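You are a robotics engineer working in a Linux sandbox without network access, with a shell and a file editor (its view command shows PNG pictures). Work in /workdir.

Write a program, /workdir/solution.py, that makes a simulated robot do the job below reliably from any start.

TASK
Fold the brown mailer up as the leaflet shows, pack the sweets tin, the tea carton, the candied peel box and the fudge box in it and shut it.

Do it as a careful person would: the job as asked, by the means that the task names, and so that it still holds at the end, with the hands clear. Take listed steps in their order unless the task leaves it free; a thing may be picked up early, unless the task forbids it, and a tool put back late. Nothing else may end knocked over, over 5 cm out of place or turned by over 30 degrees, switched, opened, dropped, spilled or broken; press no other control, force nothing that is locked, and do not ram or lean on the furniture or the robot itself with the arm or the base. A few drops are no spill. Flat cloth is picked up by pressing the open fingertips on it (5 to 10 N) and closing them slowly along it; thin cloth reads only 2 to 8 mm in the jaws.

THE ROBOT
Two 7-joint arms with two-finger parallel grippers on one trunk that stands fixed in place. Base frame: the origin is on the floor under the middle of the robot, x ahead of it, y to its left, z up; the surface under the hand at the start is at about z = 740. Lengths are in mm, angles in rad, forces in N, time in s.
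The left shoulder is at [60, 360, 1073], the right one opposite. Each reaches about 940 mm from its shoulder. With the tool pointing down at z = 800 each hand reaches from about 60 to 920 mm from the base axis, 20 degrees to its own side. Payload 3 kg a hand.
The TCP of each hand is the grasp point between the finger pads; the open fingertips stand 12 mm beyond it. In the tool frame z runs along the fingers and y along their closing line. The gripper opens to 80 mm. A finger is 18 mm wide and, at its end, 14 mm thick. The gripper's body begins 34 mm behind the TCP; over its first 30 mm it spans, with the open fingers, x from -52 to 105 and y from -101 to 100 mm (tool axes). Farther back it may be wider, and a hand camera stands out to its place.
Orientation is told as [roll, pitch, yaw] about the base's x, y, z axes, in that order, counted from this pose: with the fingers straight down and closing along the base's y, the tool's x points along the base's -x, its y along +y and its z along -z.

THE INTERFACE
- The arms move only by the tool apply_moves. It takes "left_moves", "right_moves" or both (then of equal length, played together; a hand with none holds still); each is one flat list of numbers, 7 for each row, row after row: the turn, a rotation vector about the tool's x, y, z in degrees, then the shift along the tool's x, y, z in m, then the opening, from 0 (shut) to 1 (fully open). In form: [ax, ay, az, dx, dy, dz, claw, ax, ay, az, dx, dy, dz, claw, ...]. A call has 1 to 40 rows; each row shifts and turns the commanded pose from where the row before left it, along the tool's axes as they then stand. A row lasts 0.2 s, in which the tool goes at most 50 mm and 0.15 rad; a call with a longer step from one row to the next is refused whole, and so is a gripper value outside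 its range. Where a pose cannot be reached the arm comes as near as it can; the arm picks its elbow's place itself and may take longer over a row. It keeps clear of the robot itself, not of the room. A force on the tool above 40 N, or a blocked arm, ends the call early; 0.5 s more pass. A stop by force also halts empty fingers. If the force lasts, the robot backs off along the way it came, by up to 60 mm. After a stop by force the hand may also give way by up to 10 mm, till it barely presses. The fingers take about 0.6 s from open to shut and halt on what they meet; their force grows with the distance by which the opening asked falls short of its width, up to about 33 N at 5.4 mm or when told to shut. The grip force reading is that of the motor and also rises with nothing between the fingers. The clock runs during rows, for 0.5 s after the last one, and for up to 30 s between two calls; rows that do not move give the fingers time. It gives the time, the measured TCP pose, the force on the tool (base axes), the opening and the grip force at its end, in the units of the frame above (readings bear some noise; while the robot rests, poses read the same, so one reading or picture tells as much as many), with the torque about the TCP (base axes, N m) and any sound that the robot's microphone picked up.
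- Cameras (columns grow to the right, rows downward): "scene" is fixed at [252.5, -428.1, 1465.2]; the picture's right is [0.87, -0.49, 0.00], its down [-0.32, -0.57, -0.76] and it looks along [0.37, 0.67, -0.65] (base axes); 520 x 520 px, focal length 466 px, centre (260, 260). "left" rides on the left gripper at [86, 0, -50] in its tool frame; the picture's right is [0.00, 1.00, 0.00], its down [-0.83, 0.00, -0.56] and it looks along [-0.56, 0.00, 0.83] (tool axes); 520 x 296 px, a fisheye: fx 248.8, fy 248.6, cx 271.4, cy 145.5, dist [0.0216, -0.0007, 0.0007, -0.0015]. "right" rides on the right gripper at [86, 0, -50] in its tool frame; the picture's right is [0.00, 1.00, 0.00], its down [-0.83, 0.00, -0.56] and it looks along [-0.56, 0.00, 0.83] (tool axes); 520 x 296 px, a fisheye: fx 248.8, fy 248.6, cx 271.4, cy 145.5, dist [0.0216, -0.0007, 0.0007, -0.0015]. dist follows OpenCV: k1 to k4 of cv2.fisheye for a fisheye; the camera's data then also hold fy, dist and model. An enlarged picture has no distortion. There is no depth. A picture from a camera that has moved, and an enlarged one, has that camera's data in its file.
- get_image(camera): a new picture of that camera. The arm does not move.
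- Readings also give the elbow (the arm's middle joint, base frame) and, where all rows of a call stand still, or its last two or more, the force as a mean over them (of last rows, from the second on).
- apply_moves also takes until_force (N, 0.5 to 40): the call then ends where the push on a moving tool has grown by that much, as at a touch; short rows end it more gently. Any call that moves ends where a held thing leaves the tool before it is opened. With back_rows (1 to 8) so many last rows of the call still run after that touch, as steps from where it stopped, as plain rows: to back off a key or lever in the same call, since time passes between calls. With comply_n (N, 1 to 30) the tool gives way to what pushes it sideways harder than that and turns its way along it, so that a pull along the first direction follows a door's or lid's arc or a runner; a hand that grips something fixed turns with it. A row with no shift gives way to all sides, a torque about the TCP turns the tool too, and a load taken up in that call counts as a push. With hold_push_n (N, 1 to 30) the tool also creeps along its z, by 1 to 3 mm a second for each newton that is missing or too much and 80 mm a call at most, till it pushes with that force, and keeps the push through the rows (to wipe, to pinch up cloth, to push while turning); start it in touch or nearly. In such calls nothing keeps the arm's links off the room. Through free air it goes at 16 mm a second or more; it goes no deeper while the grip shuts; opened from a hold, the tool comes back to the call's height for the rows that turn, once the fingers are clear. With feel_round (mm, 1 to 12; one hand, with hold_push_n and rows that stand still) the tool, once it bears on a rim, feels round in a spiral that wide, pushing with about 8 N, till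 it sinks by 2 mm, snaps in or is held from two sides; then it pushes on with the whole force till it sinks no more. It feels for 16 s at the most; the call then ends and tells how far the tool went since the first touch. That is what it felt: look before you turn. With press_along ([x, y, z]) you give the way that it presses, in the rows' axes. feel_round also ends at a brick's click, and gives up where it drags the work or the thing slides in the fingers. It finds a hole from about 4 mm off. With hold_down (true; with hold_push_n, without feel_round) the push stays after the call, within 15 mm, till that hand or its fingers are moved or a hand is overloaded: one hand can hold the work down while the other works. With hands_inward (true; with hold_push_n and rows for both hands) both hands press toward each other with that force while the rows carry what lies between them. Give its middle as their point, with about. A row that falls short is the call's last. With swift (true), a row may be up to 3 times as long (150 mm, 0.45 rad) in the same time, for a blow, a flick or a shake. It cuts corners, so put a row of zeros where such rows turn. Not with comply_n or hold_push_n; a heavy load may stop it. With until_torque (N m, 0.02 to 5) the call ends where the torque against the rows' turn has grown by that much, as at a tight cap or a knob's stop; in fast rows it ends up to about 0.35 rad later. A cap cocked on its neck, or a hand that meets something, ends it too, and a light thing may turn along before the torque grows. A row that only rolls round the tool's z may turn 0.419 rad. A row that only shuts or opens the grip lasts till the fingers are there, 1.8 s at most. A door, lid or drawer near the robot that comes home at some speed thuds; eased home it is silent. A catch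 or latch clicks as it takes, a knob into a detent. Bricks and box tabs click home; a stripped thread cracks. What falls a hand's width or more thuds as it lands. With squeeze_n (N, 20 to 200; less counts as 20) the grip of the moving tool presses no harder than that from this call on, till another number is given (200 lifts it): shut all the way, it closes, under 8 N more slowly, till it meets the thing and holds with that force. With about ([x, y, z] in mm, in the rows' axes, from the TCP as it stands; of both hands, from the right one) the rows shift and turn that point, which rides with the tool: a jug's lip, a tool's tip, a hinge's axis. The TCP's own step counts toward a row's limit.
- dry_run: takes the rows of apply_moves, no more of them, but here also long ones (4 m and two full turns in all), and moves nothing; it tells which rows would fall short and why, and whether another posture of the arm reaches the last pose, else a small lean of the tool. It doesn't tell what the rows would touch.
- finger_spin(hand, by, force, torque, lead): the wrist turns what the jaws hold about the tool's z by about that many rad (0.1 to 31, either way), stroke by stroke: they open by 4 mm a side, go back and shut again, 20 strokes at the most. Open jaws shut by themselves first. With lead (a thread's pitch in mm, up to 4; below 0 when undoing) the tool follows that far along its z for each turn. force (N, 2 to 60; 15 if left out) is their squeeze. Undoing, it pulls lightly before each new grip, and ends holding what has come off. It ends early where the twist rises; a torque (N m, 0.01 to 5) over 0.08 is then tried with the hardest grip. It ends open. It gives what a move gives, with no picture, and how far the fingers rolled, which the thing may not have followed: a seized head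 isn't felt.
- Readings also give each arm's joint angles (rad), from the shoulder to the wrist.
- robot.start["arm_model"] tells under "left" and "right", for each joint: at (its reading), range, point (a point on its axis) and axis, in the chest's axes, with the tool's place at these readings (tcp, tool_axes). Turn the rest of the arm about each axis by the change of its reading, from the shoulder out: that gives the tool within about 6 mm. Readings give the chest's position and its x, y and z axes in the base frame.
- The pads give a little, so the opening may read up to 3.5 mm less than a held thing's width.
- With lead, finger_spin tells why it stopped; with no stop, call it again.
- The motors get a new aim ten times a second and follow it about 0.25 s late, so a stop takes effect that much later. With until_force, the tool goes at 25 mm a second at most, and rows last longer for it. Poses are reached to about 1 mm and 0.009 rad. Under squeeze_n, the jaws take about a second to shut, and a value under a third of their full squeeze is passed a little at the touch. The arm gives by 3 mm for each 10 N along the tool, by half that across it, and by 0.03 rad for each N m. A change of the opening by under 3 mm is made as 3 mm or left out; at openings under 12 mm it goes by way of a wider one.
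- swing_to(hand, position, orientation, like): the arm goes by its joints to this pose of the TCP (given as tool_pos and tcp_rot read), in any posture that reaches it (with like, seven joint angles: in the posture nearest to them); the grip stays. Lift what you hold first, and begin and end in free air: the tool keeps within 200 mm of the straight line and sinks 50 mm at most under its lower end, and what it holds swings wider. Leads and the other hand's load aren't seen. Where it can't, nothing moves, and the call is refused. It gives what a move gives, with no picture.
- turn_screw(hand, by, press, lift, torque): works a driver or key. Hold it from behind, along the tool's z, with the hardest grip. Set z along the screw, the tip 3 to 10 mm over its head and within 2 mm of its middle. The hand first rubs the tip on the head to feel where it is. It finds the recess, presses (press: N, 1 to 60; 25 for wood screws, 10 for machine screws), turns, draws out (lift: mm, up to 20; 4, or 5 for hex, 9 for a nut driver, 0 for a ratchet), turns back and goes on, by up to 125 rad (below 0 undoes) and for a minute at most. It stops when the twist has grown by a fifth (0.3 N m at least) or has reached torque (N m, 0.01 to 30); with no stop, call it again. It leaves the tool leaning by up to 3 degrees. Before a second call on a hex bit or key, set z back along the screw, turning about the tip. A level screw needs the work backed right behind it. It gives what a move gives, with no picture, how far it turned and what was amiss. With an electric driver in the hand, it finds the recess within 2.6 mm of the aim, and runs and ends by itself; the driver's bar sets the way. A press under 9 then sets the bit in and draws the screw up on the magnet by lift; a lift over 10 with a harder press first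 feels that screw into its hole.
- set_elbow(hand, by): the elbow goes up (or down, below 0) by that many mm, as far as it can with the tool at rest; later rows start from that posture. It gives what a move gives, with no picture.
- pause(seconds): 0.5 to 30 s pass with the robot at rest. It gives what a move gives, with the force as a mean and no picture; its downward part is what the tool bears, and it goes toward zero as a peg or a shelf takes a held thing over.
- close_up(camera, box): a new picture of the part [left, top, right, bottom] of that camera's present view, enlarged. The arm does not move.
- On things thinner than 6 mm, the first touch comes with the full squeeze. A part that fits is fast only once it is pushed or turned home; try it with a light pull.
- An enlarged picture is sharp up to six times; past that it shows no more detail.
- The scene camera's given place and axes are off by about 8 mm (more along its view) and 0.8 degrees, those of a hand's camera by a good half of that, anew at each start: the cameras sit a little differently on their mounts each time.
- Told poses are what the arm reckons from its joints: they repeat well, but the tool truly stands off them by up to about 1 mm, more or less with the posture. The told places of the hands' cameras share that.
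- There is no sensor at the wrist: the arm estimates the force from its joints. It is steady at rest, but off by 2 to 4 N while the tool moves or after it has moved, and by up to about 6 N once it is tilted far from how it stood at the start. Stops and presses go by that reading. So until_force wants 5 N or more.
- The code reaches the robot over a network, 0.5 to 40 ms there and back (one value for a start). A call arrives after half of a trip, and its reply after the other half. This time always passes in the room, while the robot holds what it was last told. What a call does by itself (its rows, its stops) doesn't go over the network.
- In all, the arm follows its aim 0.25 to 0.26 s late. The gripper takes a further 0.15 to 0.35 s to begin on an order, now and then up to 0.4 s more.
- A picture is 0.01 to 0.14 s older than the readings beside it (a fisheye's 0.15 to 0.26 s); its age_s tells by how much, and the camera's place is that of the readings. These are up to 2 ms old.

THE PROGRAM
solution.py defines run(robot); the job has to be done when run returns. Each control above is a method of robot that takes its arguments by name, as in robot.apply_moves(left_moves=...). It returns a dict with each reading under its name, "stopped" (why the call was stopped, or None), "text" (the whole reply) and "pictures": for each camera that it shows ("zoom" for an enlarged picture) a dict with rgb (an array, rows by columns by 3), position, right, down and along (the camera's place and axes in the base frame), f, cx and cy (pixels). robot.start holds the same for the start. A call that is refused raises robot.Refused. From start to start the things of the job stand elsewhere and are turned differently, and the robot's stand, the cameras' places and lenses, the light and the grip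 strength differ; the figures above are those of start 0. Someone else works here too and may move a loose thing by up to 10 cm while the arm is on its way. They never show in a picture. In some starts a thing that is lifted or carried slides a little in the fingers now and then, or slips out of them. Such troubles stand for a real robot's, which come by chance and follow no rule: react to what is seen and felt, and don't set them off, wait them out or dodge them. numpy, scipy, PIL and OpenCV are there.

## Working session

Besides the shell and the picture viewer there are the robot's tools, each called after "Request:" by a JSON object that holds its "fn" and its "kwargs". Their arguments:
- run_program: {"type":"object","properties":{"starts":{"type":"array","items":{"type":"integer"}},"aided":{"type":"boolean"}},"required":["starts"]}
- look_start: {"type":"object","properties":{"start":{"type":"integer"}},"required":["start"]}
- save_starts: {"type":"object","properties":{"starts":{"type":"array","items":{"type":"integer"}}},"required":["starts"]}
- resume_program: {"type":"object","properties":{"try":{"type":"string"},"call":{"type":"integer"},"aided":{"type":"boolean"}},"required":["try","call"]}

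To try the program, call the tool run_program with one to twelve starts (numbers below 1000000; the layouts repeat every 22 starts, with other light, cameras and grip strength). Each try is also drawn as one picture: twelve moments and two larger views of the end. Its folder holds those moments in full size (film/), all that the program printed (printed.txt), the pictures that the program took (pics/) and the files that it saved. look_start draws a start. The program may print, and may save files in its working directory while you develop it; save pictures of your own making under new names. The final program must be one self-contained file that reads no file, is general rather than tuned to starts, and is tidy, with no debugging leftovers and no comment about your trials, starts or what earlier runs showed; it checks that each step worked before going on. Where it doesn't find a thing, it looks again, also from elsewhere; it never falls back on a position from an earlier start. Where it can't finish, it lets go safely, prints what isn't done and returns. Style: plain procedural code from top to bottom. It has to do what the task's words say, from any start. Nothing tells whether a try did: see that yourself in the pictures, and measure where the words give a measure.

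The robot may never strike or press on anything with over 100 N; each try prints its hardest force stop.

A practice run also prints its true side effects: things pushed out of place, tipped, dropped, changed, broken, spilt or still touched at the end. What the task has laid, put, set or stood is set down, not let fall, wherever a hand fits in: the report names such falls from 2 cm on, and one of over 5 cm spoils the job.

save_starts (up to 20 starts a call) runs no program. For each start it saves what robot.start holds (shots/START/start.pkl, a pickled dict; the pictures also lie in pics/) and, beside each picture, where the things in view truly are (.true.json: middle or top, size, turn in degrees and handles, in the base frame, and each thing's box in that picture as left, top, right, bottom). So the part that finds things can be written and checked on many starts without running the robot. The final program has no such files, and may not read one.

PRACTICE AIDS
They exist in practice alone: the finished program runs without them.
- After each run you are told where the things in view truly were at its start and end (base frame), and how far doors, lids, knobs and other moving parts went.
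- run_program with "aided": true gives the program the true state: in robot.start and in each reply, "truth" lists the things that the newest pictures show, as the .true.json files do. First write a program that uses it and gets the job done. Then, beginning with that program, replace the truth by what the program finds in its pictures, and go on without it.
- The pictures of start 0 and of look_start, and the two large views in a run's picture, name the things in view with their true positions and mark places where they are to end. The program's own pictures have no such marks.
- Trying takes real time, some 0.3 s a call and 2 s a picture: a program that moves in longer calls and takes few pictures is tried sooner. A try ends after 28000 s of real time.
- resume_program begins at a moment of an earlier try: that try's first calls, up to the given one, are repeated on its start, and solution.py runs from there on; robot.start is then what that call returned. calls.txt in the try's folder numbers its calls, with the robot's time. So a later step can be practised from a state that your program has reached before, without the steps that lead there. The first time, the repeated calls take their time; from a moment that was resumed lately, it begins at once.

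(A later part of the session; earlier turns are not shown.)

View /workdir/pics/mont0.png

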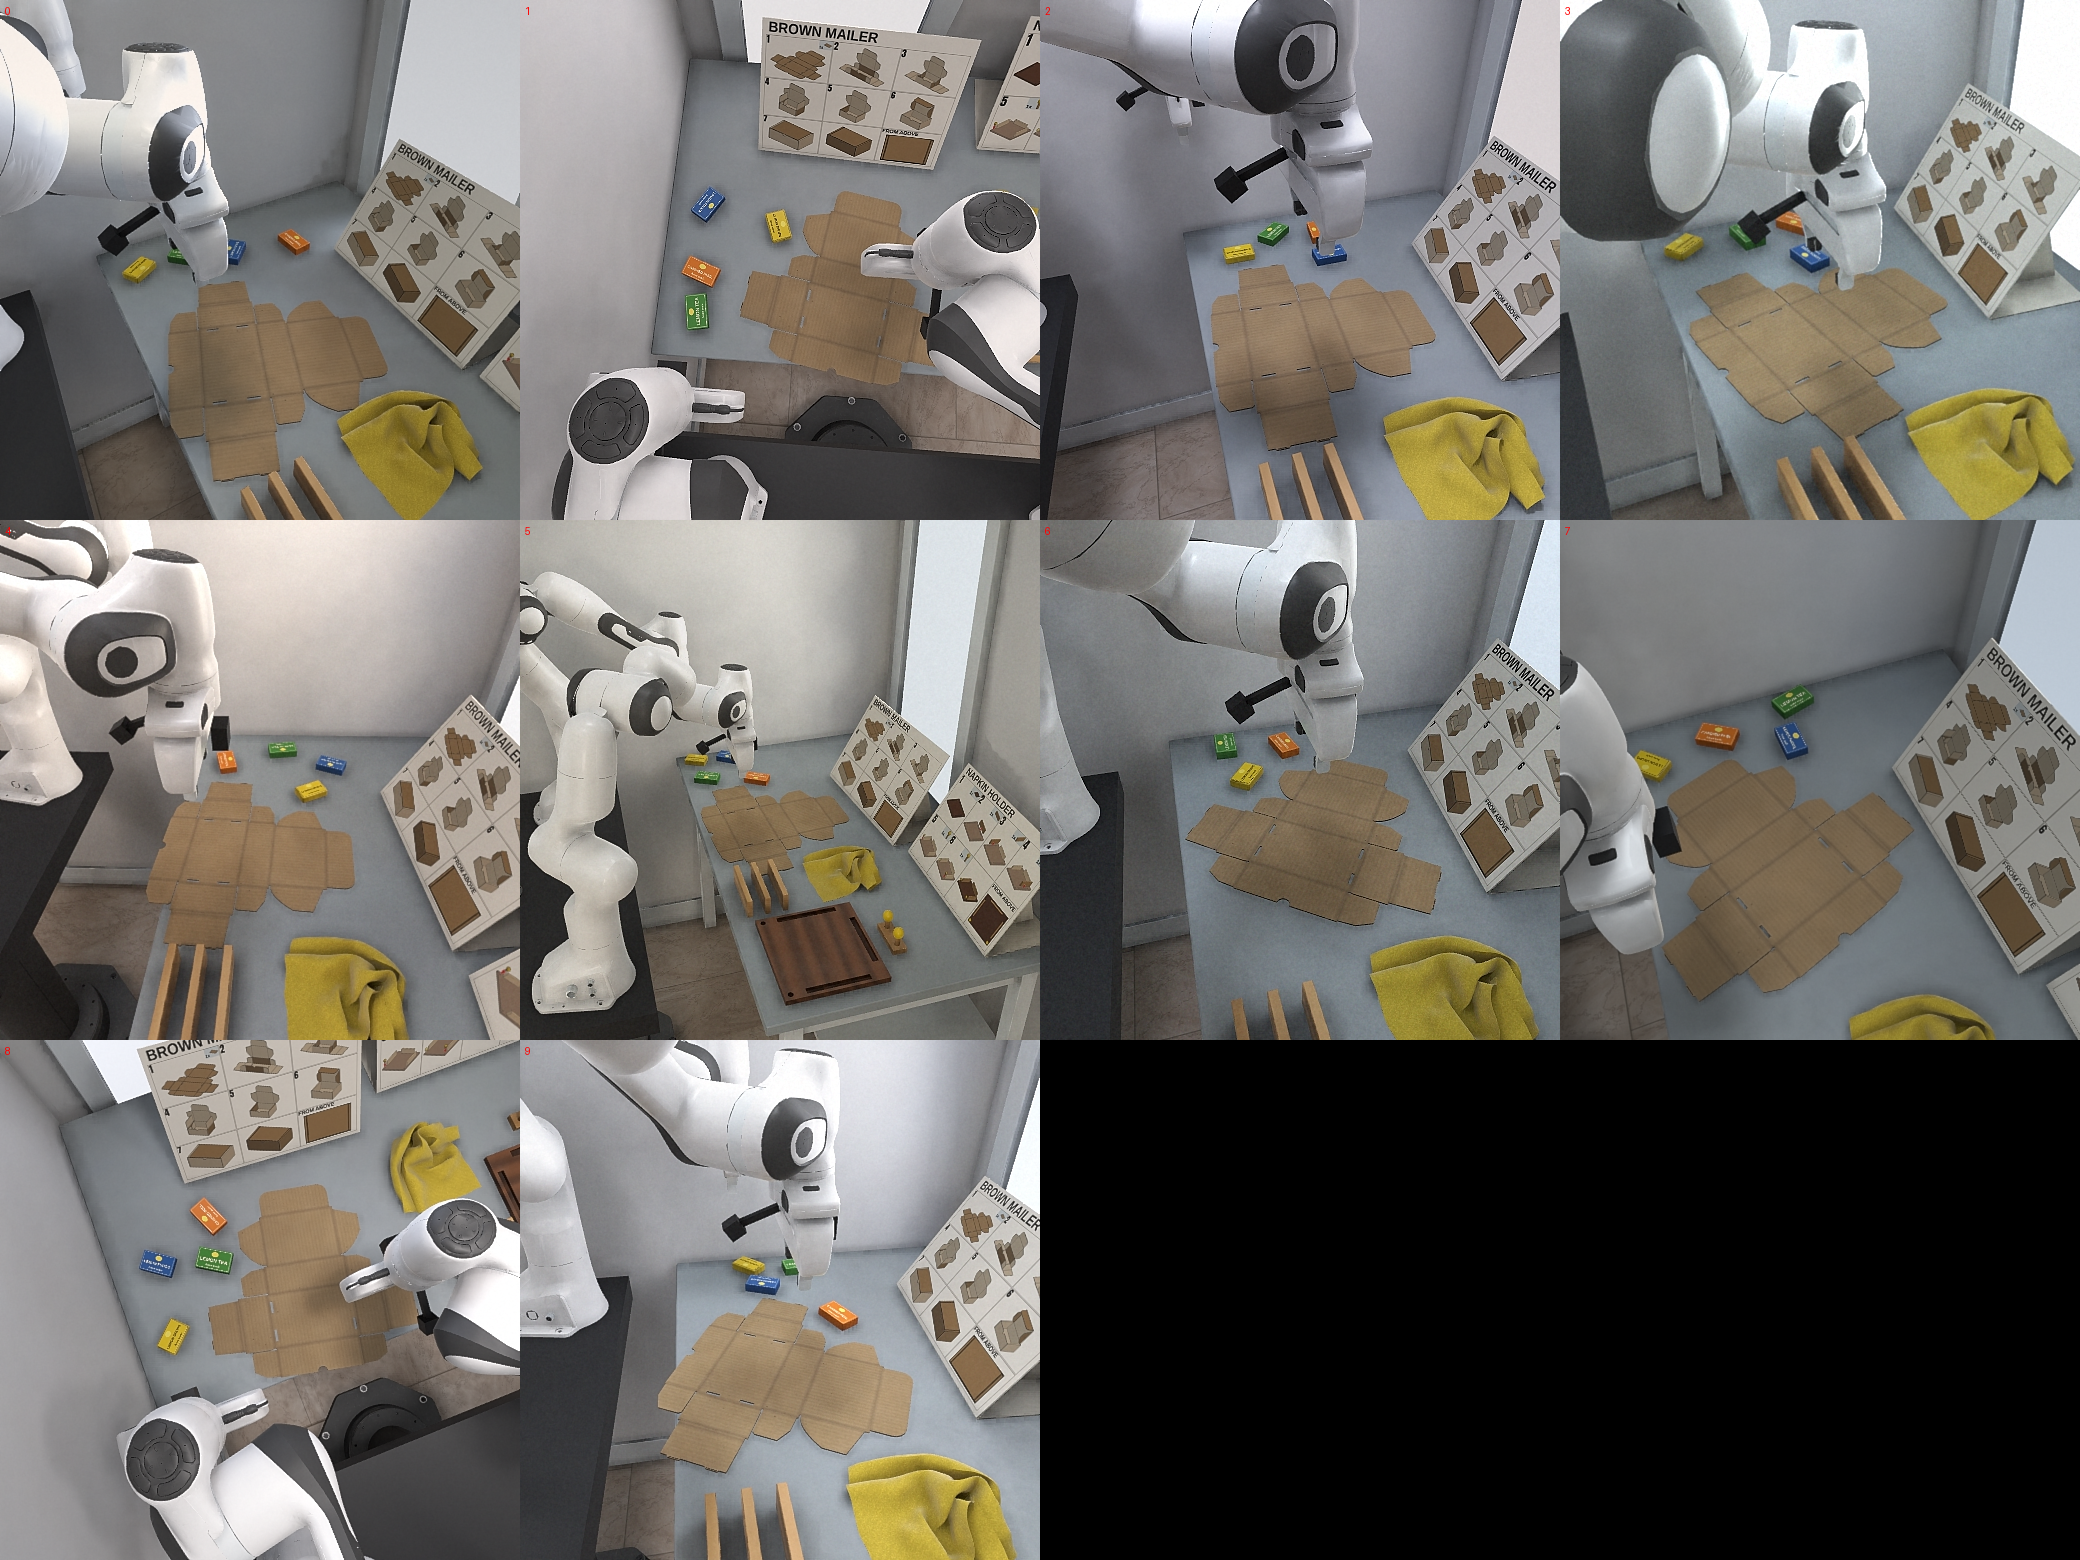

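View /workdir/pics/mont1.png

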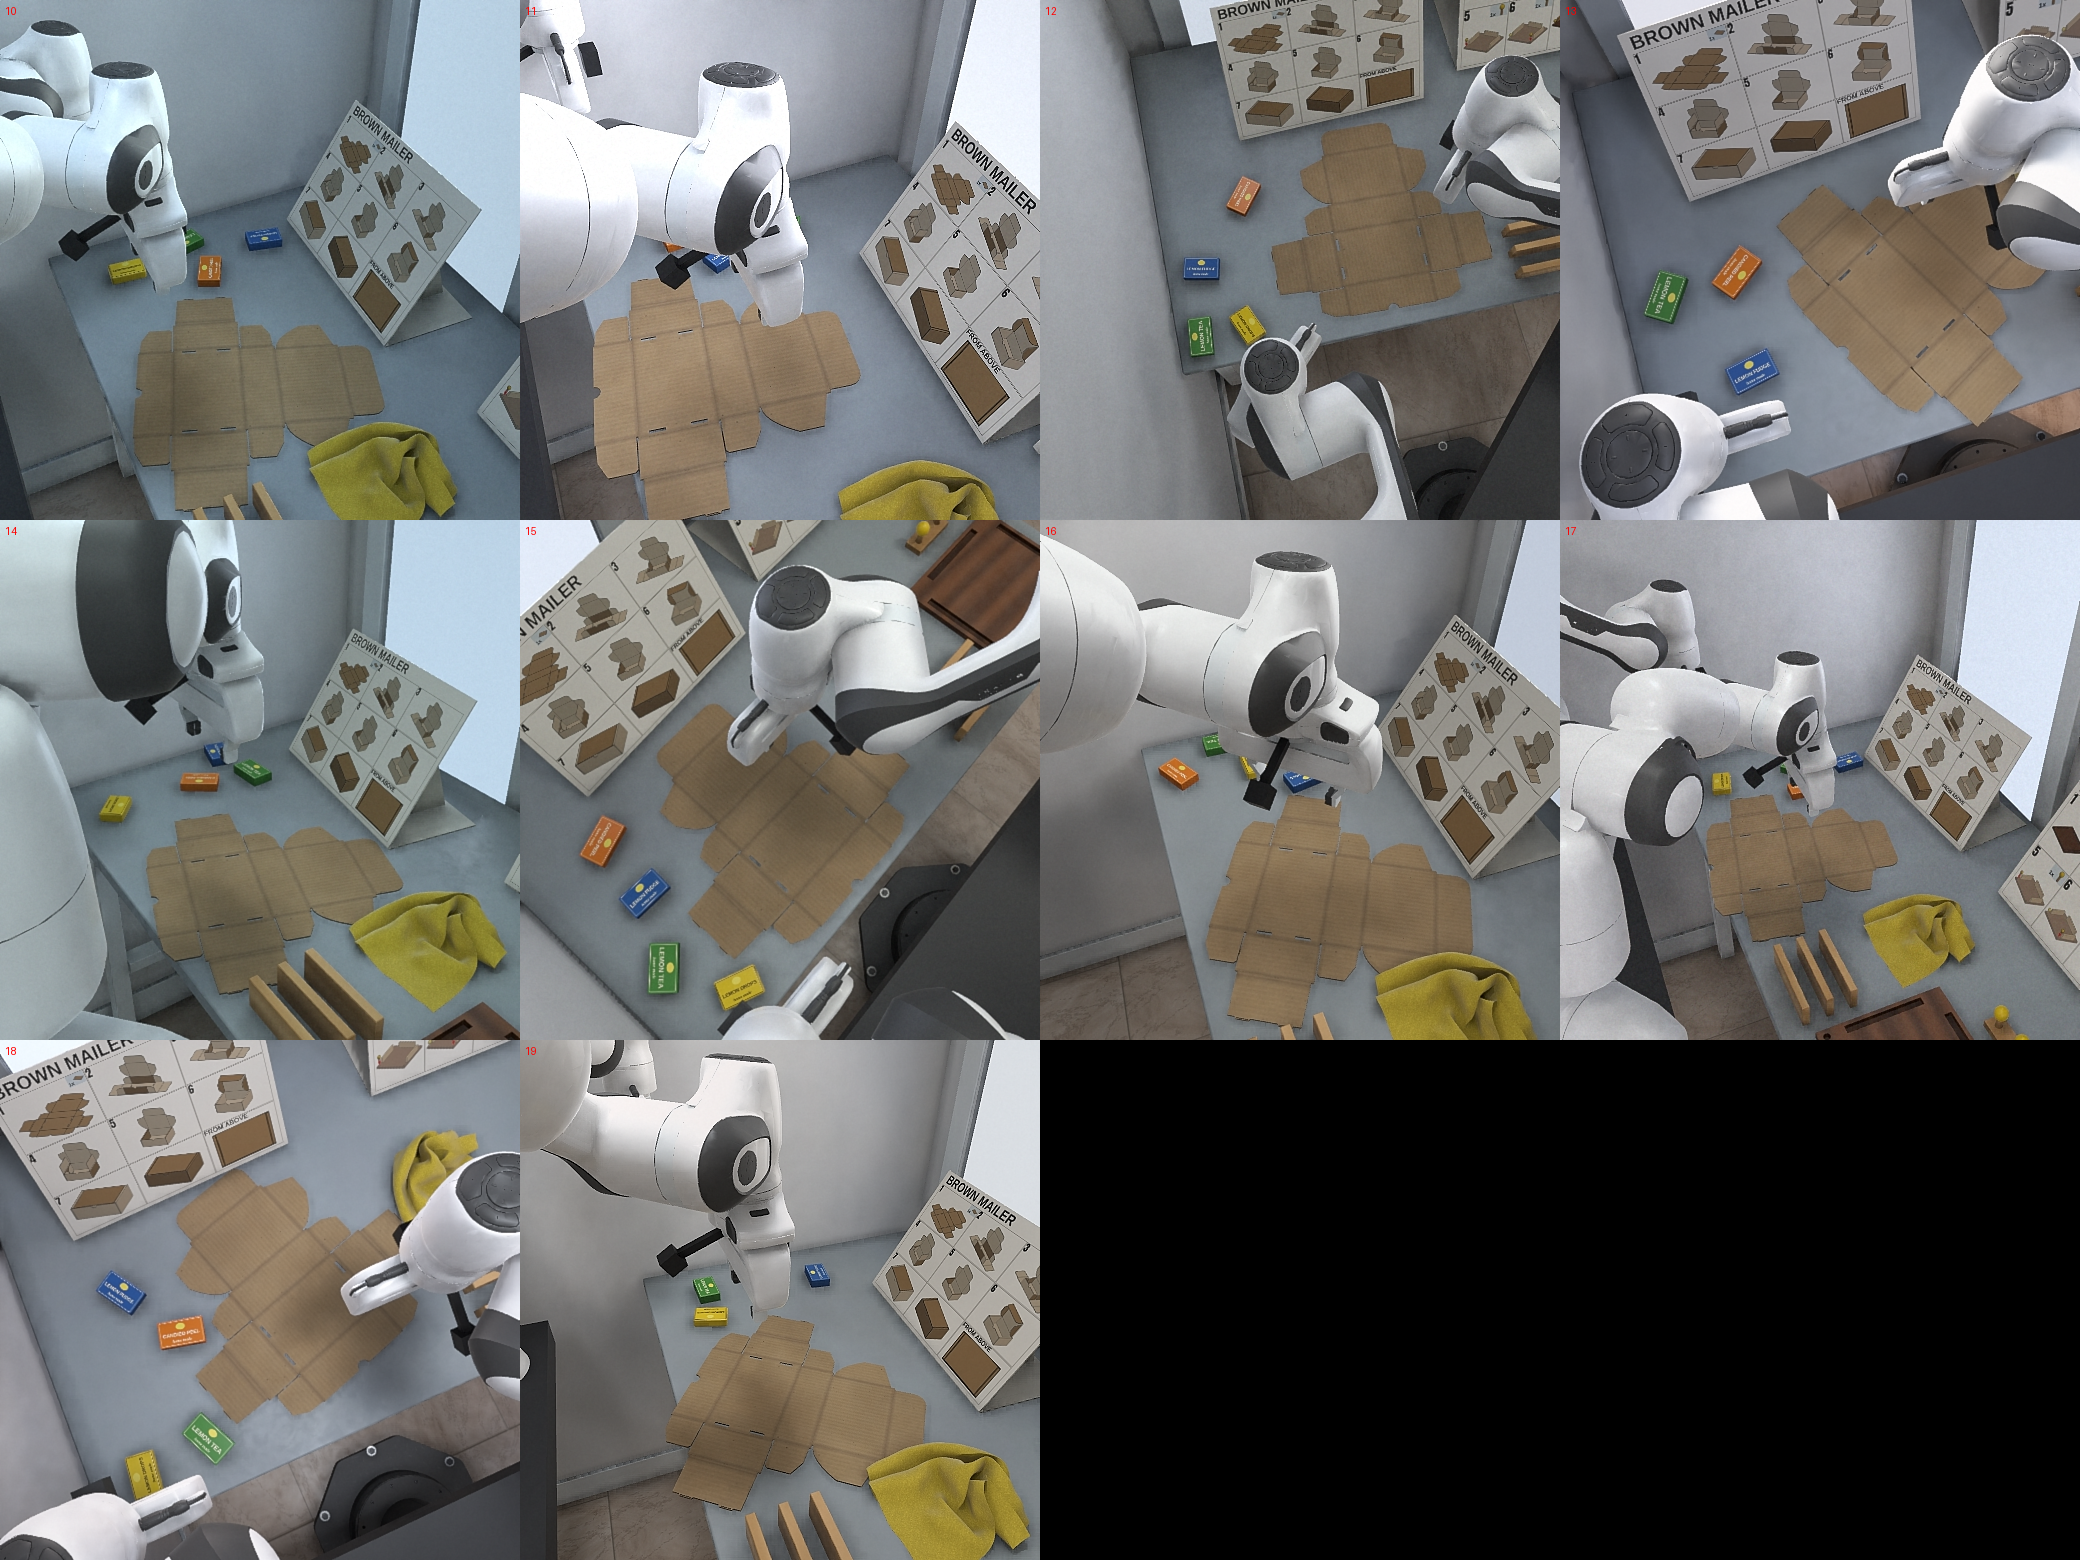

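```bash
cd /workdir; cat > solution.py <<'EOF'
import numpy as np
from PIL import Image
def run(robot):
    ims=[]
    for (x,y) in [(277,62),(341,66),(408,70),(274,100),(333,105),(396,110),(270,137),(328,141),(388,146)]:
        r = robot.close_up(camera="scene", box=[x-38,y-38,x+38,y+38])
        ims.append(r['pictures']['zoom']['rgb'][70:450])
    M=np.vstack([np.hstack(ims[i*3:i*3+3]) for i in range(3)])
    Image.fromarray(M).save('leaf.png')
EOF
```

```text
(no output)
```

Request:
{"fn": "run_program", "kwargs": {"starts": [1]}}

```text
start 1: the program ran to its end; ended at 0 s after 9 calls; force stops 0; side effects: none; picture: runs/003_start1/film.png
truly, at the start (base frame, mm): brown mailer middle [434.0, 127.0, 741.0], turned -100.0 degrees; sweets tin middle [633.0, 286.0, 750.0], turned -161.0 degrees; brown mailer inside top [438.0, 126.0, 743.0], turned -100.0 degrees; tea carton middle [424.0, 451.0, 750.0], turned 10.0 degrees; candied peel box middle [514.0, 452.0, 749.0], turned -110.0 degrees; fudge box middle [674.0, 453.0, 750.0], turned 148.0 degrees; brown mailer right back ear middle [502.0, -4.0, 741.0], turned to 0.0 degrees (shut 90.0, open 0.0); brown mailer back wall middle [524.0, 111.0, 741.0], turned to -0.0 degrees (shut 90.0, open 0.0); brown mailer right outer wall middle [412.0, 4.0, 741.0], turned to -0.0 degrees (shut 90.0, open 0.0); brown mailer right wall top middle [406.0, -31.0, 741.0], turned to 0.0 degrees (shut 90.0, open 0.0); brown mailer right lid wing middle [593.0, -9.0, 741.0], turned to 0.0 degrees (shut 90.0, open 0.0); brown mailer lid middle [611.0, 95.0, 741.0], turned to -0.0 degrees (shut 90.0, open 0.0); brown mailer right inner wall middle [400.0, -65.0, 741.0], turned to 0.0 degrees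 (shut 90.0, open 0.0); brown mailer right front ear middle [326.0, 28.0, 741.0], turned to -0.0 degrees (shut 90.0, open 0.0); brown mailer front wall middle [346.0, 143.0, 741.0], turned to 0.0 degrees (shut 90.0, open 0.0); brown mailer left back ear middle [543.0, 225.0, 741.0], turned to 0.0 degrees (shut 90.0, open 0.0)
truly, at the end (base frame, mm): brown mailer middle [434.0, 127.0, 741.0], turned -100.0 degrees; sweets tin middle [633.0, 286.0, 750.0], turned -161.0 degrees; brown mailer inside top [438.0, 126.0, 743.0], turned -100.0 degrees; tea carton middle [424.0, 451.0, 750.0], turned 10.0 degrees; candied peel box middle [514.0, 452.0, 749.0], turned -110.0 degrees; fudge box middle [674.0, 453.0, 750.0], turned 148.0 degrees; brown mailer right back ear middle [502.0, -4.0, 741.0], turned to 0.0 degrees (shut 90.0, open 0.0); brown mailer back wall middle [524.0, 111.0, 741.0], turned to -0.0 degrees (shut 90.0, open 0.0); brown mailer right outer wall middle [412.0, 4.0, 741.0], turned to -0.0 degrees (shut 90.0, open 0.0); brown mailer right wall top middle [406.0, -31.0, 741.0], turned to 0.0 degrees (shut 90.0, open 0.0); brown mailer right lid wing middle [593.0, -9.0, 741.0], turned to 0.0 degrees (shut 90.0, open 0.0); brown mailer lid middle [611.0, 95.0, 741.0], turned to -0.0 degrees (shut 90.0, open 0.0); brown mailer right inner wall middle [400.0, -65.0, 741.0], turned to 0.0 degrees (shut 90.0, open 0.0); brown mailer right front ear middle [326.0, 28.0, 741.0], turned to -0.0 degrees (shut 90.0, open 0.0); brown mailer front wall middle [346.0, 143.0, 741.0], turned to 0.0 degrees (shut 90.0, open 0.0); brown mailer left back ear middle [543.0, 225.0, 741.0], turned to 0.0 degrees (shut 90.0, open 0.0)
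truly, parts that move: brown mailer right back ear turns from 90 (shut) to 0 (open) degrees: 0 at the start, 0 to 0 on the way, 0 at the end; brown mailer back wall turns from 90 (shut) to 0 (open) degrees: -0 at the start, -0 to -0 on the way, -0 at the end; brown mailer right outer wall turns from 90 (shut) to 0 (open) degrees: -0 at the start, -0 to -0 on the way, -0 at the end; brown mailer right wall top turns from 90 (shut) to 0 (open) degrees: 0 at the start, 0 to 0 on the way, 0 at the end; brown mailer right lid wing turns from 90 (shut) to 0 (open) degrees: 0 at the start, 0 to 0 on the way, 0 at the end; brown mailer lid turns from 90 (shut) to 0 (open) degrees: -0 at the start, -0 to -0 on the way, -0 at the end; brown mailer right inner wall turns from 90 (shut) to 0 (open) degrees: 0 at the start, 0 to 0 on the way, 0 at the end; brown mailer right front ear turns from 90 (shut) to 0 (open) degrees: -0 at the start, -0 to -0 on the way, -0 at the end
```

View /workdir/runs/003_start1/leaf.png

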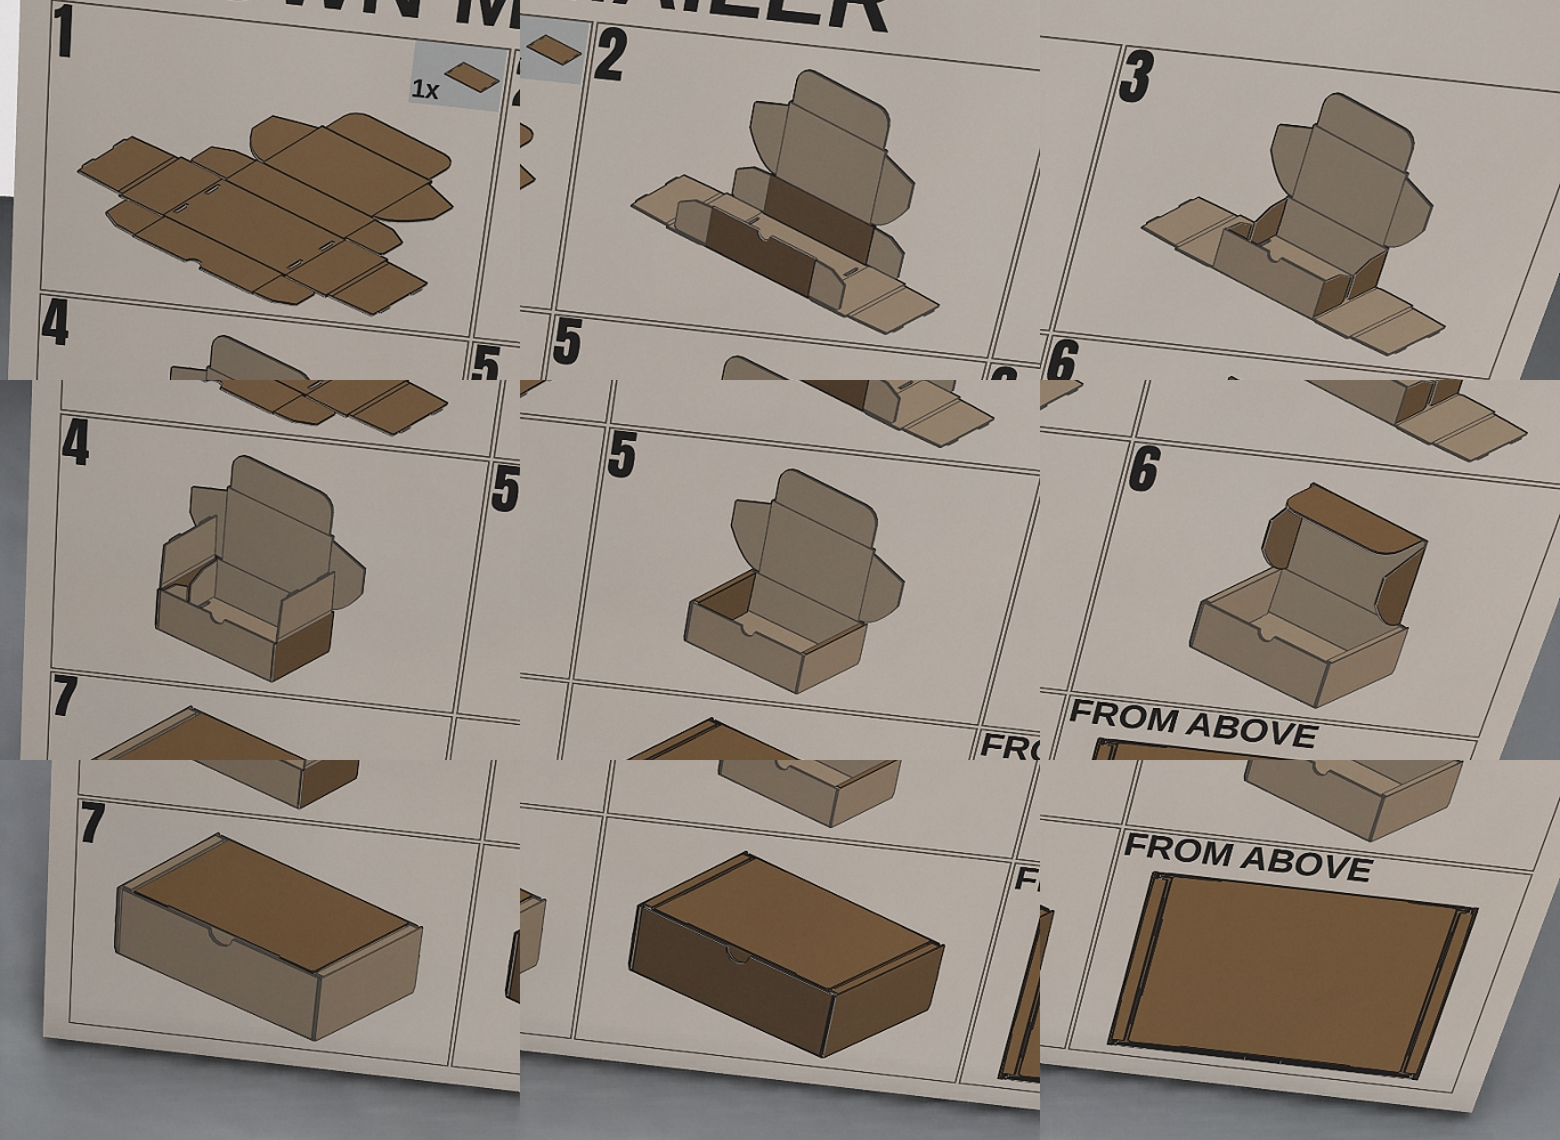

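```bash
cd /workdir; python3 -c "
import json, numpy as np, collections
D=collections.defaultdict(list)
for i in range(20):
    T={}
    for c in ['scene','left','right']:
        for t in json.load(open(f'shots/{i}/pics/000_{c}.true.json'))['things']:
            T[t['name']]=t
    m=T['brown mailer']; c=np.array(m['centre'][:2]); 
    # refine yaw from far parts
    a=np.radians(m['yaw']); ex=np.array([np.cos(a),np.sin(a)]); ey=np.array([-ex[1],ex[0]])
    def loc(p): q=np.array(p[:2])-c; return [q@ex,q@ey,p[2]]
    for n,t in T.items():
        if 'moves' in t:
            D[n].append(loc(t['centre'])+loc(t['pivot'])+[np.array(t['axis'][:2])@ex,np.array(t['axis'][:2])@ey]+t['shut_open']+(loc(t['handles'][0]) if 'handles' in t else [0,0,0]))
np.set_printoptions(precision=1,suppress=True,linewidth=200)
for n,v in D.items(): print(n.ljust(34),len(v),np.mean(v,0))
"
```

```text
brown mailer front wall            11 [ -0.3 -90.  741.   -0.  -58.9 741.   -1.    0.   90.    0.    0.    0.    0. ]
brown mailer right front ear       14 [116.  -89.4 741.1  89.8 -91.3 741.   -0.   -1.   90.    0.  136.6 -85.4 741.1]
brown mailer right outer wall      19 [125.1  -0.2 741.1  93.3  -0.1 741.1  -0.   -1.   90.    0.    0.    0.    0. ]
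brown mailer right wall top        18 [159.9  -0.2 741.1 156.3  -0.3 741.1  -0.   -1.   90.    0.    0.    0.    0. ]
brown mailer back wall             17 [  0.2  90.9 741.1   0.1  59.1 741.    1.   -0.   90.    0.    0.    0.    0. ]
brown mailer right inner wall      17 [194.2  -0.2 741.1 163.1  -0.2 741.1  -0.   -1.   90.    0.  217.5  -0.2 741.1]
brown mailer right back ear        18 [116.4  89.  741.1  90.1  91.  741.1  -0.   -1.   90.    0.  137.2  85.1 741.1]
brown mailer left front ear        11 [-116.4  -88.5  741.   -90.3  -90.8  741.     0.     1.    90.     0.  -137.1  -84.6  741. ]
brown mailer left outer wall       11 [-125.     0.6  741.2  -93.     0.4  741.     0.     1.    90.     0.     0.     0.     0. ]
brown mailer left wall top         9 [-159.8    0.1  741.1 -156.2    0.3  741.1    0.     1.    90.     0.     0.     0.     0. ]
brown mailer right lid wing        12 [105.6 180.  741.2  82.4 177.7 741.2  -0.   -1.   90.    0.  128.3 192.1 741.2]
brown mailer lid                   10 [  0.3 179.5 741.3   0.3 122.1 741.2   1.   -0.   90.    0.    0.    0.    0. ]
brown mailer left back ear         7 [-116.2   89.5  741.1  -89.9   91.4  741.1    0.     1.    90.     0.  -136.9   85.7  741.1]
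brown mailer left inner wall       6 [-194.     0.3  741.  -163.1    0.2  741.     0.     1.    90.     0.  -217.3    0.3  741. ]
brown mailer tuck flap             5 [ -0.1 264.8 741.8  -0.2 236.7 741.6   1.   -0.   90.    0.    0.  284.9 741.8]
brown mailer left lid wing         5 [-105.4  179.9  741.4  -81.9  177.7  741.4    0.     1.    90.     0.  -128.3  192.3  741.4]
```

```bash
mkdir -p /workdir/dev; cd /workdir/dev; cat > lib0.py <<'EOF'
import numpy as np, time, pickle
from scipy.spatial.transform import Rotation as Rot
from PIL import Image
np.set_printoptions(precision=1, suppress=True, linewidth=200)
R0 = np.diag([-1., 1., -1.])
class S: pass
G = S()
def T_of(R, p):
    T = np.eye(4); T[:3,:3] = R; T[:3,3] = p; return T
def meas(h, r=None):
    r = r or G.r
    return T_of(Rot.from_euler('xyz', r[h+'_tcp_rot']).as_matrix() @ R0, r[h+'_tool_pos'])
def init(robot):
    G.robot = robot; G.r = robot.start
    G.cmd = {h: meas(h) for h in ('left','right')}
    G.claw = {h: float(np.clip(G.r[h+'_opening']/80,0,1)) for h in ('left','right')}
def rz(d): return Rot.from_euler('z', d, degrees=True).as_matrix()
def ry(d): return Rot.from_euler('y', d, degrees=True).as_matrix()
def rx(d): return Rot.from_euler('x', d, degrees=True).as_matrix()
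def interp(A, B, t):
    rv = Rot.from_matrix(A[:3,:3].T @ B[:3,:3]).as_rotvec()
    return T_of(A[:3,:3] @ Rot.from_rotvec(rv*t).as_matrix(), A[:3,3]*(1-t)+B[:3,3]*t)
def nsteps(A, B, step, turn=0.14):
    a = np.linalg.norm(Rot.from_matrix(A[:3,:3].T @ B[:3,:3]).as_rotvec())
    return max(1, int(np.ceil(max(np.linalg.norm(A[:3,3]-B[:3,3])/step, a/turn)-1e-6)))
def row(A, B, claw):
    D = np.linalg.inv(A) @ B
    return list(np.degrees(Rot.from_matrix(D[:3,:3]).as_rotvec())) + list(D[:3,3]/1000) + [float(claw)]
def move(step=40, claw=None, **kw):
    """left=[T,...], right=[T,...]"""
    paths = {h: kw.pop(h) for h in ('left','right') if h in kw}
    paths = {h: (p if isinstance(p, list) else [p]) for h, p in paths.items()}
    if claw is not None:
        for h in paths: G.claw[h] = (claw[h] if isinstance(claw, dict) else claw)/80
    n = len(next(iter(paths.values())))
    seq = {h: [G.cmd[h]] for h in paths}
    for i in range(n):
        A = {h: seq[h][-1] for h in paths}
        k = max(nsteps(A[h], paths[h][i], step) for h in paths)
        for h in paths: seq[h] += [interp(A[h], paths[h][i], (j+1)/k) for j in range(k)]
    m = len(next(iter(seq.values())))-1
    for a in range(0, m, 40):
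        b = min(m, a+40)
        args = {h+'_moves': [float(v) for j in range(a,b) for v in row(seq[h][j], seq[h][j+1], G.claw[h])] for h in paths}
        G.r = G.robot.apply_moves(**args, **kw)
        for h in paths: G.cmd[h] = seq[h][b]
        if G.r['stopped']:
            print('STOPPED', G.r['stopped'])
            for h in paths: G.cmd[h] = meas(h)
            break
    return G.r
def truth(name, r=None):
    for t in (r or G.r).get('truth', []):
        if t['name'] == name: return t
def angles(r=None):
    return {t['name'][13:]: t['now'] for t in (r or G.r).get('truth', []) if 'now' in t and t['name'].startswith('brown')}
def show(tag=''):
    r = G.r
    s = f"[{tag}] t={r['clock']}"
    for h in ('left','right'):
        s += f" | {h[0]} err {meas(h)[:3,3]-G.cmd[h][:3,3]} F {np.array(r[h+'_force'])} o {r[h+'_opening']}"
    print(s)
EOF
cat > e1.py <<'EOF'
def run(robot):
    init(robot)
    m = truth('brown mailer'); print(m)
    B = T_of(rz(m['yaw']), [m['centre'][0], m['centre'][1], 740])
    t=time.time()
    r = move(right=T_of(rz(20)@ry(-10)@R0, [500, 100, 1000]))
    print(time.time()-t, r.keys(), r['text']); print(r['pictures'].keys(), type(r['pictures'])); print(angles())
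    show()
    # camera straight down over the blank
    for i,(x,y) in enumerate([(0,0),(150,0),(-150,0),(0,200),(110,200),(110,90),(110,-90)]):
        R = rz(m['yaw']+90)@ry(34.2)@R0
        pc = (B@[x,y,260,1])[:3]
        t=time.time()
        r = move(right=T_of(R, pc - R@[86,0,-50]))
        t1=time.time()
        z = robot.close_up(camera='right', box=[271-130,146-130,271+130,146+130])
        print(t1-t, time.time()-t1, z['pictures']['zoom']['along'], z['pictures']['zoom']['f'], angles(z))
        show()
EOF
cat > mk.sh <<'EOF'
#!/bin/bash
cd /workdir/dev; cat "$@" > ../solution.py; python3 -m py_compile ../solution.py
EOF
chmod +x mk.sh; ./mk.sh lib0.py e1.py
```

```text
(no output)
```

Request:
{"fn": "run_program", "kwargs": {"starts": [2], "aided": true}}

```text
start 2: the program ran to its end; ended at 14 s after 15 calls; force stops 0; side effects: none; picture: runs/004_start2/film.png
truly, at the start (base frame, mm): brown mailer middle [563.0, 153.0, 741.0], turned -95.0 degrees; sweets tin middle [544.0, 437.0, 750.0], turned -1.0 degrees; brown mailer inside top [567.0, 153.0, 743.0], turned -95.0 degrees; tea carton middle [644.0, 496.0, 750.0], turned 43.0 degrees; candied peel box middle [753.0, 469.0, 749.0], turned 83.0 degrees; fudge box middle [745.0, 365.0, 750.0], turned 179.0 degrees; brown mailer right wall top middle [549.0, -6.0, 741.0], turned to 0.0 degrees (shut 90.0, open 0.0); brown mailer right outer wall middle [552.0, 29.0, 741.0], turned to -0.0 degrees (shut 90.0, open 0.0); brown mailer right inner wall middle [546.0, -40.0, 741.0], turned to 0.0 degrees (shut 90.0, open 0.0); brown mailer right back ear middle [642.0, 30.0, 741.0], turned to 0.0 degrees (shut 90.0, open 0.0); brown mailer left inner wall middle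 [581.0, 347.0, 741.0], turned to 0.0 degrees (shut 90.0, open 0.0); brown mailer right front ear middle [464.0, 46.0, 741.0], turned to -0.0 degrees (shut 90.0, open 0.0); holder side middle [567.0, -185.0, 766.0], turned -90.0 degrees; brown mailer left wall top middle [578.0, 313.0, 741.0], turned to 0.0 degrees (shut 90.0, open 0.0); brown mailer left front ear middle [485.0, 277.0, 741.0], turned to -0.0 degrees (shut 90.0, open 0.0); brown mailer right lid wing middle [733.0, 32.0, 741.0], turned to 0.0 degrees (shut 90.0, open 0.0)
truly, at the end (base frame, mm): brown mailer middle [563.0, 153.0, 741.0], turned -95.0 degrees; sweets tin middle [544.0, 437.0, 750.0], turned -1.0 degrees; brown mailer inside top [567.0, 153.0, 743.0], turned -95.0 degrees; tea carton middle [644.0, 496.0, 750.0], turned 43.0 degrees; candied peel box middle [753.0, 469.0, 749.0], turned 83.0 degrees; fudge box middle [745.0, 365.0, 750.0], turned 179.0 degrees; brown mailer right front ear middle [464.0, 46.0, 741.0], turned to -0.0 degrees (shut 90.0, open 0.0); brown mailer front wall middle [474.0, 161.0, 741.0], turned to 0.0 degrees (shut 90.0, open 0.0); brown mailer right outer wall middle [552.0, 29.0, 741.0], turned to -0.0 degrees (shut 90.0, open 0.0); brown mailer right wall top middle [549.0, -6.0, 741.0], turned to 0.0 degrees (shut 90.0, open 0.0); brown mailer right inner wall middle [546.0, -40.0, 741.0], turned to 0.0 degrees (shut 90.0, open 0.0); holder side middle [475.0, -185.0, 766.0], turned -90.0 degrees; holder side middle [521.0, -185.0, 766.0], turned -90.0 degrees; brown mailer left front ear middle [485.0, 277.0, 741.0], turned to -0.0 degrees (shut 90.0, open 0.0); brown mailer left inner wall middle [581.0, 347.0, 741.0], turned to 0.0 degrees (shut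 90.0, open 0.0); holder side middle [567.0, -185.0, 766.0], turned -90.0 degrees
truly, parts that move: brown mailer right wall top turns from 90 (shut) to 0 (open) degrees: 0 at the start, 0 to 0 on the way, 0 at the end; brown mailer right outer wall turns from 90 (shut) to 0 (open) degrees: -0 at the start, -0 to -0 on the way, -0 at the end; brown mailer right inner wall turns from 90 (shut) to 0 (open) degrees: 0 at the start, 0 to 0 on the way, 0 at the end; brown mailer right back ear turns from 90 (shut) to 0 (open) degrees: 0 at the start, 0 to 0 on the way, 0 at the end; brown mailer left inner wall turns from 90 (shut) to 0 (open) degrees: 0 at the start, 0 to 0 on the way, 0 at the end; brown mailer right front ear turns from 90 (shut) to 0 (open) degrees: -0 at the start, -0 to -0 on the way, -0 at the end; brown mailer left wall top turns from 90 (shut) to 0 (open) degrees: 0 at the start, 0 to 0 on the way, 0 at the end; brown mailer left front ear turns from 90 (shut) to 0 (open) degrees: -0 at the start, -0 to -0 on the way, -0 at the end
k wall': -0.0, 'front wall': 0.0, 'right outer wall': -0.0, 'right back ear': 0.0, 'left outer wall': -0.0, 'left back ear': 0.0, 'lid': -0.0, 'right wall top': 0.0, 'right front ear': -0.0, 'left front ear': -0.0}
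[] t=3.6 | l err [ 0.  -0.1  0. ] F [-0.1  0.2  1.4] o 80.0 | r err [-15.8  -7.6  12.6] F [1.2 1.6 1.2] o 80.0
1.955812931060791 1.6363439559936523 [ 0.1  0.  -1. ] 409.7 {'right wall top': 0.0, 'right outer wall': -0.0, 'right inner wall': 0.0, 'right back ear': 0.0, 'right front ear': -0.0, 'right lid wing': 0.0, 'back wall': -0.0}
[] t=5.4 | l err [ 0.1  0.1 -0.1] F [-1.4  0.6  2.5] o 80.0 | r err [-7.1 -8.  10. ] F [-0.4  0.   0.5] o 80.0
2.421924352645874 1.2915587425231934 [ 0.1  0.  -1. ] 409.7 {'back wall': -0.0, 'front wall': 0.0, 'right outer wall': -0.0, 'right back ear': 0.0, 'left outer wall': -0.0, 'left back ear': 0.0, 'lid': -0.0, 'right wall top': 0.0, 'right front ear': -0.0, 'left wall top': 0.0}
[] t=7.4 | l err [ 0.1  0.1 -0.1] F [-0.5  1.5  0.5] o 80.0 | r err [ -29.  -156.1   13.5] F [ 1.4  0.9 -0.2] o 80.0
1.0129520893096924 1.3211138248443604 [ 0.1  0.  -1. ] 409.7 {'back wall': -0.0, 'right outer wall': -0.0, 'right back ear': 0.0, 'front wall': 0.0, 'left outer wall': -0.0, 'left back ear': 0.0, 'lid': -0.0, 'right wall top': 0.0, 'right front ear': -0.0, 'left wall top': 0.0}
[] t=8.2 | l err [ 0.1  0.  -0.1] F [-0.4  1.4  0.5] o 80.0 | r err [-212.4    7.1   13.7] F [ 1.  -0.1  0. ] o 80.0
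1.993562936782837 1.303253412246704 [ 0.1  0.  -1. ] 409.7 {'right outer wall': -0.0, 'right back ear': 0.0, 'right wall top': 0.0, 'right inner wall': 0.0, 'right front ear': -0.0, 'back wall': -0.0, 'right lid wing': 0.0, 'front wall': 0.0, 'lid': -0.0}
[] t=10.4 | l err [ 0.1  0.1 -0.2] F [0.1 0.5 1.8] o 80.0 | r err [-205.5    8.5   10.6] F [ 0.   1.  -0.3] o 80.0
2.09344482421875 1.710111379623413 [ 0.1  0.  -1. ] 409.7 {'right front ear': -0.0, 'right outer wall': -0.0, 'right wall top': 0.0, 'right inner wall': 0.0, 'front wall': 0.0, 'right back ear': 0.0, 'back wall': -0.0}
[] t=12.3 | l err [-0.1  0.  -0.1] F [-0.7 -0.1  1.1] o 80.0 | r err [-205.5    1.5   -1.1] F [0.7 1.6 1. ] o 80.0
2.047576904296875 1.5050225257873535 [ 0.1  0.  -1. ] 409.7 {'right front ear': -0.0, 'front wall': 0.0, 'right outer wall': -0.0, 'right wall top': 0.0, 'right inner wall': 0.0, 'left front ear': -0.0, 'left inner wall': 0.0}
[] t=14.0 | l err [-0.1  0.1 -0.1] F [-0.8  0.2  1. ] o 80.0 | r err [-205.1  -10.3  -21.2] F [1.  1.6 0.5] o 80.0
```

```bash
cd /workdir; head -c 3500 runs/004_start2/printed.txt; cat runs/004_start2/calls.txt; ls runs/004_start2/pics
```

```text
{'name': 'brown mailer', 'centre': [563.0, 153.0, 741.0], 'size': [186.0, 118.0, 3.0], 'yaw': -95.0, 'tilt': 0, 'foot_top_z': [740.0, 743.0]}
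2.034682512283325 dict_keys(['stopped', 'text', 'clock', 'left_tool_pos', 'left_tcp_rot', 'left_force', 'left_ft_torque', 'left_opening', 'left_gripper_force', 'left_joint angles', 'left_elbow', 'right_tool_pos', 'right_tcp_rot', 'right_force', 'right_ft_torque', 'right_opening', 'right_gripper_force', 'right_joint angles', 'right_elbow', "right joints allow a turn about the tool's z of", 'chest position', 'chest axes', 'truth', 'pictures']) clock: 1.3
left_tool_pos: [464.9, 486.6, 1045.2]
left_tcp_rot: [0.0, -0.002, 0.0]
left_force: [0.1, 0.6, -0.5]
left_ft_torque: [0.05, 0.14, 0.04]
left_opening: 80.0
left_gripper_force: 0.0
left_joint angles: [-0.335, -0.344, 0.03, 2.508, 0.012, 0.974, -0.312]
left_elbow: [34.1, 348.1, 1398.0]
right_tool_pos: [500.3, 99.8, 1000.1]
right_tcp_rot: [0.001, -0.18, 0.346]
right_force: [0.9, -1.7, -1.2]
right_ft_torque: [0.25, -0.2, -0.09]
right_opening: 80.0
right_gripper_force: 0.0
right_joint angles: [0.661, 0.265, 0.169, 1.957, -0.18, 0.771, 0.595]
right_elbow: [179.1, -250.1, 1357.0]
right joints allow a turn about the tool's z of: [1.571, -4.712]
chest position: [0.0, -0.2, 1073.0]
chest axes: [[1.0, 0.0, -0.0001], [0.0, 1.0, 0.0], [0.0001, 0.0, 1.0]]
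dict_keys([]) <class 'dict'>
{'right front ear': -0.0, 'front wall': 0.0, 'right outer wall': -0.0, 'right wall top': 0.0, 'right inner wall': 0.0, 'right back ear': 0.0, 'back wall': -0.0, 'left front ear': -0.0, 'left outer wall': -0.0, 'left wall top': 0.0}
[] t=1.3 | l err [ 0.1 -0.1  0. ] F [ 0.1  0.6 -0.5] o 80.0 | r err [ 0.3 -0.2  0.1] F [ 0.9 -1.7 -1.2] o 80.0
3.2845425605773926 1.4717025756835938 [ 0.1  0.  -1. ] 409.7 {'back wall': -0.0, 'front wall': 0.0, 'right outer wall': -0.0, 'right back ear': 0.0, 'left outer wall': -0.0, 'left back ear': 0.0, 'lid': -0.0, 'right wall top': 0.0, 'right front ear': -0.0, 'left front ear': -0.0}
[] t=3.6 | l err [ 0.  -0.1  0. ] F [-0.1  0.2  1.4] o 80.0 | r err [-15.8  -7.6  12.6] F [1.2 1.6 1.2] o 80.0
1.955812931060791 1.6363439559936523 [ 0.1  0.  -1. ] 409.7 {'right wall top': 0.0, 'right outer wall': -0.0, 'right inner wall': 0.0, 'right back ear': 0.0, 'right front ear': -0.0, 'right lid wing': 0.0, 'back wall': -0.0}
[] t=5.4 | l err [ 0.1  0.1 -0.1] F [-1.4  0.6  2.5] o 80.0 | r err [-7.1 -8.  10. ] F [-0.4  0.   0.5] o 80.0
2.421924352645874 1.2915587425231934 [ 0.1  0.  -1. ] 409.7 {'back wall': -0.0, 'front wall': 0.0, 'right outer wall': -0.0, 'right back ear': 0.0, 'left outer wall': -0.0, 'left back ear': 0.0, 'lid': -0.0, 'right wall top': 0.0, 'right front ear': -0.0, 'left wall top': 0.0}
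[] t=7.4 | l err [ 0.1  0.1 -0.1] F [-0.5  1.5  0.5] o 80.0 | r err [ -29.  -156.1   13.5] F [ 1.4  0.9 -0.2] o 80.0
1.0129520893096924 1.3211138248443604 [ 0.1  0.  -1. ] 409.7 {'back wall': -0.0, 'right outer wall': -0.0, 'right back ear': 0.0, 'front wall': 0.0, 'left outer wall': -0.0, 'left back ear': 0.0, 'lid': -0.0, 'right wall top': 0.0, 'right front ear': -0.0, 'left wall top': 0.0}
[] t=8.2 | l err [ 0.1  0.  -0.1] F [-0.4  1.4  0.5] o 80.0 | r err [-212.4    7.1   13.7] F [ 1.  -0.1  0. ] o 80.0
1.993562936782837 1.303253412246704 [ 0.1  0.  -1. ] 409.7 {'right outer wall': -0.0, 'right back ear': 0.0, 'right wall top': 0.0, 'right inner wall': 0.0, 'right front ear': -0.0, 'back wall': -0.0, 'right lid wing': 0.0, 'front wall': 0.0, 'lid': -0.0}
[] t1 1.3 s apply_moves
2 3.6 s apply_moves
3 3.6 s close_up
4 5.4 s apply_moves
5 5.5 s close_up
6 7.4 s apply_moves
7 7.5 s close_up
8 8.2 s apply_moves
9 8.2 s close_up
10 10.4 s apply_moves
11 10.4 s close_up
12 12.3 s apply_moves
13 12.3 s close_up
14 14.0 s apply_moves
15 14.1 s close_up
000_left.json
000_left.png
000_right.json
000_right.png
000_scene.json
000_scene.png
003_zoom.json
003_zoom.png
006_zoom.json
006_zoom.png
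008_zoom.json
008_zoom.png
010_zoom.json
010_zoom.png
012_zoom.json
012_zoom.png
015_zoom.json
015_zoom.png
017_zoom.json
017_zoom.png
```

```bash
cd /workdir; cat > dev/rect.py <<'EOF'
import numpy as np, cv2, json
from PIL import Image
def load(f):
    c=json.load(open(f.replace('.png','.json'))); c['rgb']=np.array(Image.open(f).convert('RGB')); return c
def project(c,P):
    d=P-np.array(c['position']); x=d@np.array(c['right']); y=d@np.array(c['down']); z=d@np.array(c['along'])
    if c.get('model')=='fisheye':
        r=np.hypot(x,y)+1e-9; th=np.arctan2(r,z); k=c['dist']; td=th*(1+k[0]*th**2+k[1]*th**4+k[2]*th**6+k[3]*th**8)
        return c['f']*td*x/r+c['cx'], c['fy']*td*y/r+c['cy']
    return c['f']*x/z+c['cx'], c['f']*y/z+c['cy']
def rectify(c,cx,cy,yaw,xr,yr,s,z=743):
    a=np.radians(yaw); X,Y=np.meshgrid(np.arange(xr[0],xr[1],1/s),np.arange(yr[1],yr[0],-1/s))
    P=np.stack([cx+X*np.cos(a)-Y*np.sin(a),cy+X*np.sin(a)+Y*np.cos(a),np.full_like(X,z)],-1)
    u,v=project(c,P)
    return cv2.remap(c['rgb'],(u-0.5).astype('f4'),(v-0.5).astype('f4'),cv2.INTER_CUBIC)
def grid(im,xr,yr,s,step=20):
    im=im.copy()
    for x in range(int(np.ceil(xr[0]/step))*step,xr[1],step):
        for y in range(int(np.ceil(yr[0]/step))*step,yr[1],step):
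            cv2.circle(im,(int((x-xr[0])*s),int((yr[1]-y)*s)),1,(255,0,0),-1)
        cv2.putText(im,str(x),(int((x-xr[0])*s)-10,12),0,0.4,(255,255,0))
    for y in range(int(np.ceil(yr[0]/step))*step,yr[1],step):
        cv2.putText(im,str(y),(0,int((yr[1]-y)*s)+4),0,0.4,(255,255,0))
    return im
EOF
python3 -c "
import sys; sys.path.insert(0,'dev')
from rect import *
xr=(-240,240); yr=(-140,310)
a=rectify(load('runs/004_start2/pics/003_zoom.png'),563,153,-95,xr,yr,2.5)
b=rectify(load('runs/004_start2/pics/006_zoom.png'),563,153,-95,xr,yr,2.5)
c=rectify(load('runs/004_start2/pics/010_zoom.png'),563,153,-95,xr,yr,2.5)
o=np.where(a.sum(2,keepdims=True)>0,a,b); o=np.where(o.sum(2,keepdims=True)>0,o,c)
Image.fromarray(grid(o,xr,yr,2.5)).save('pics/a.png')
"
```

```text
(no output)
```

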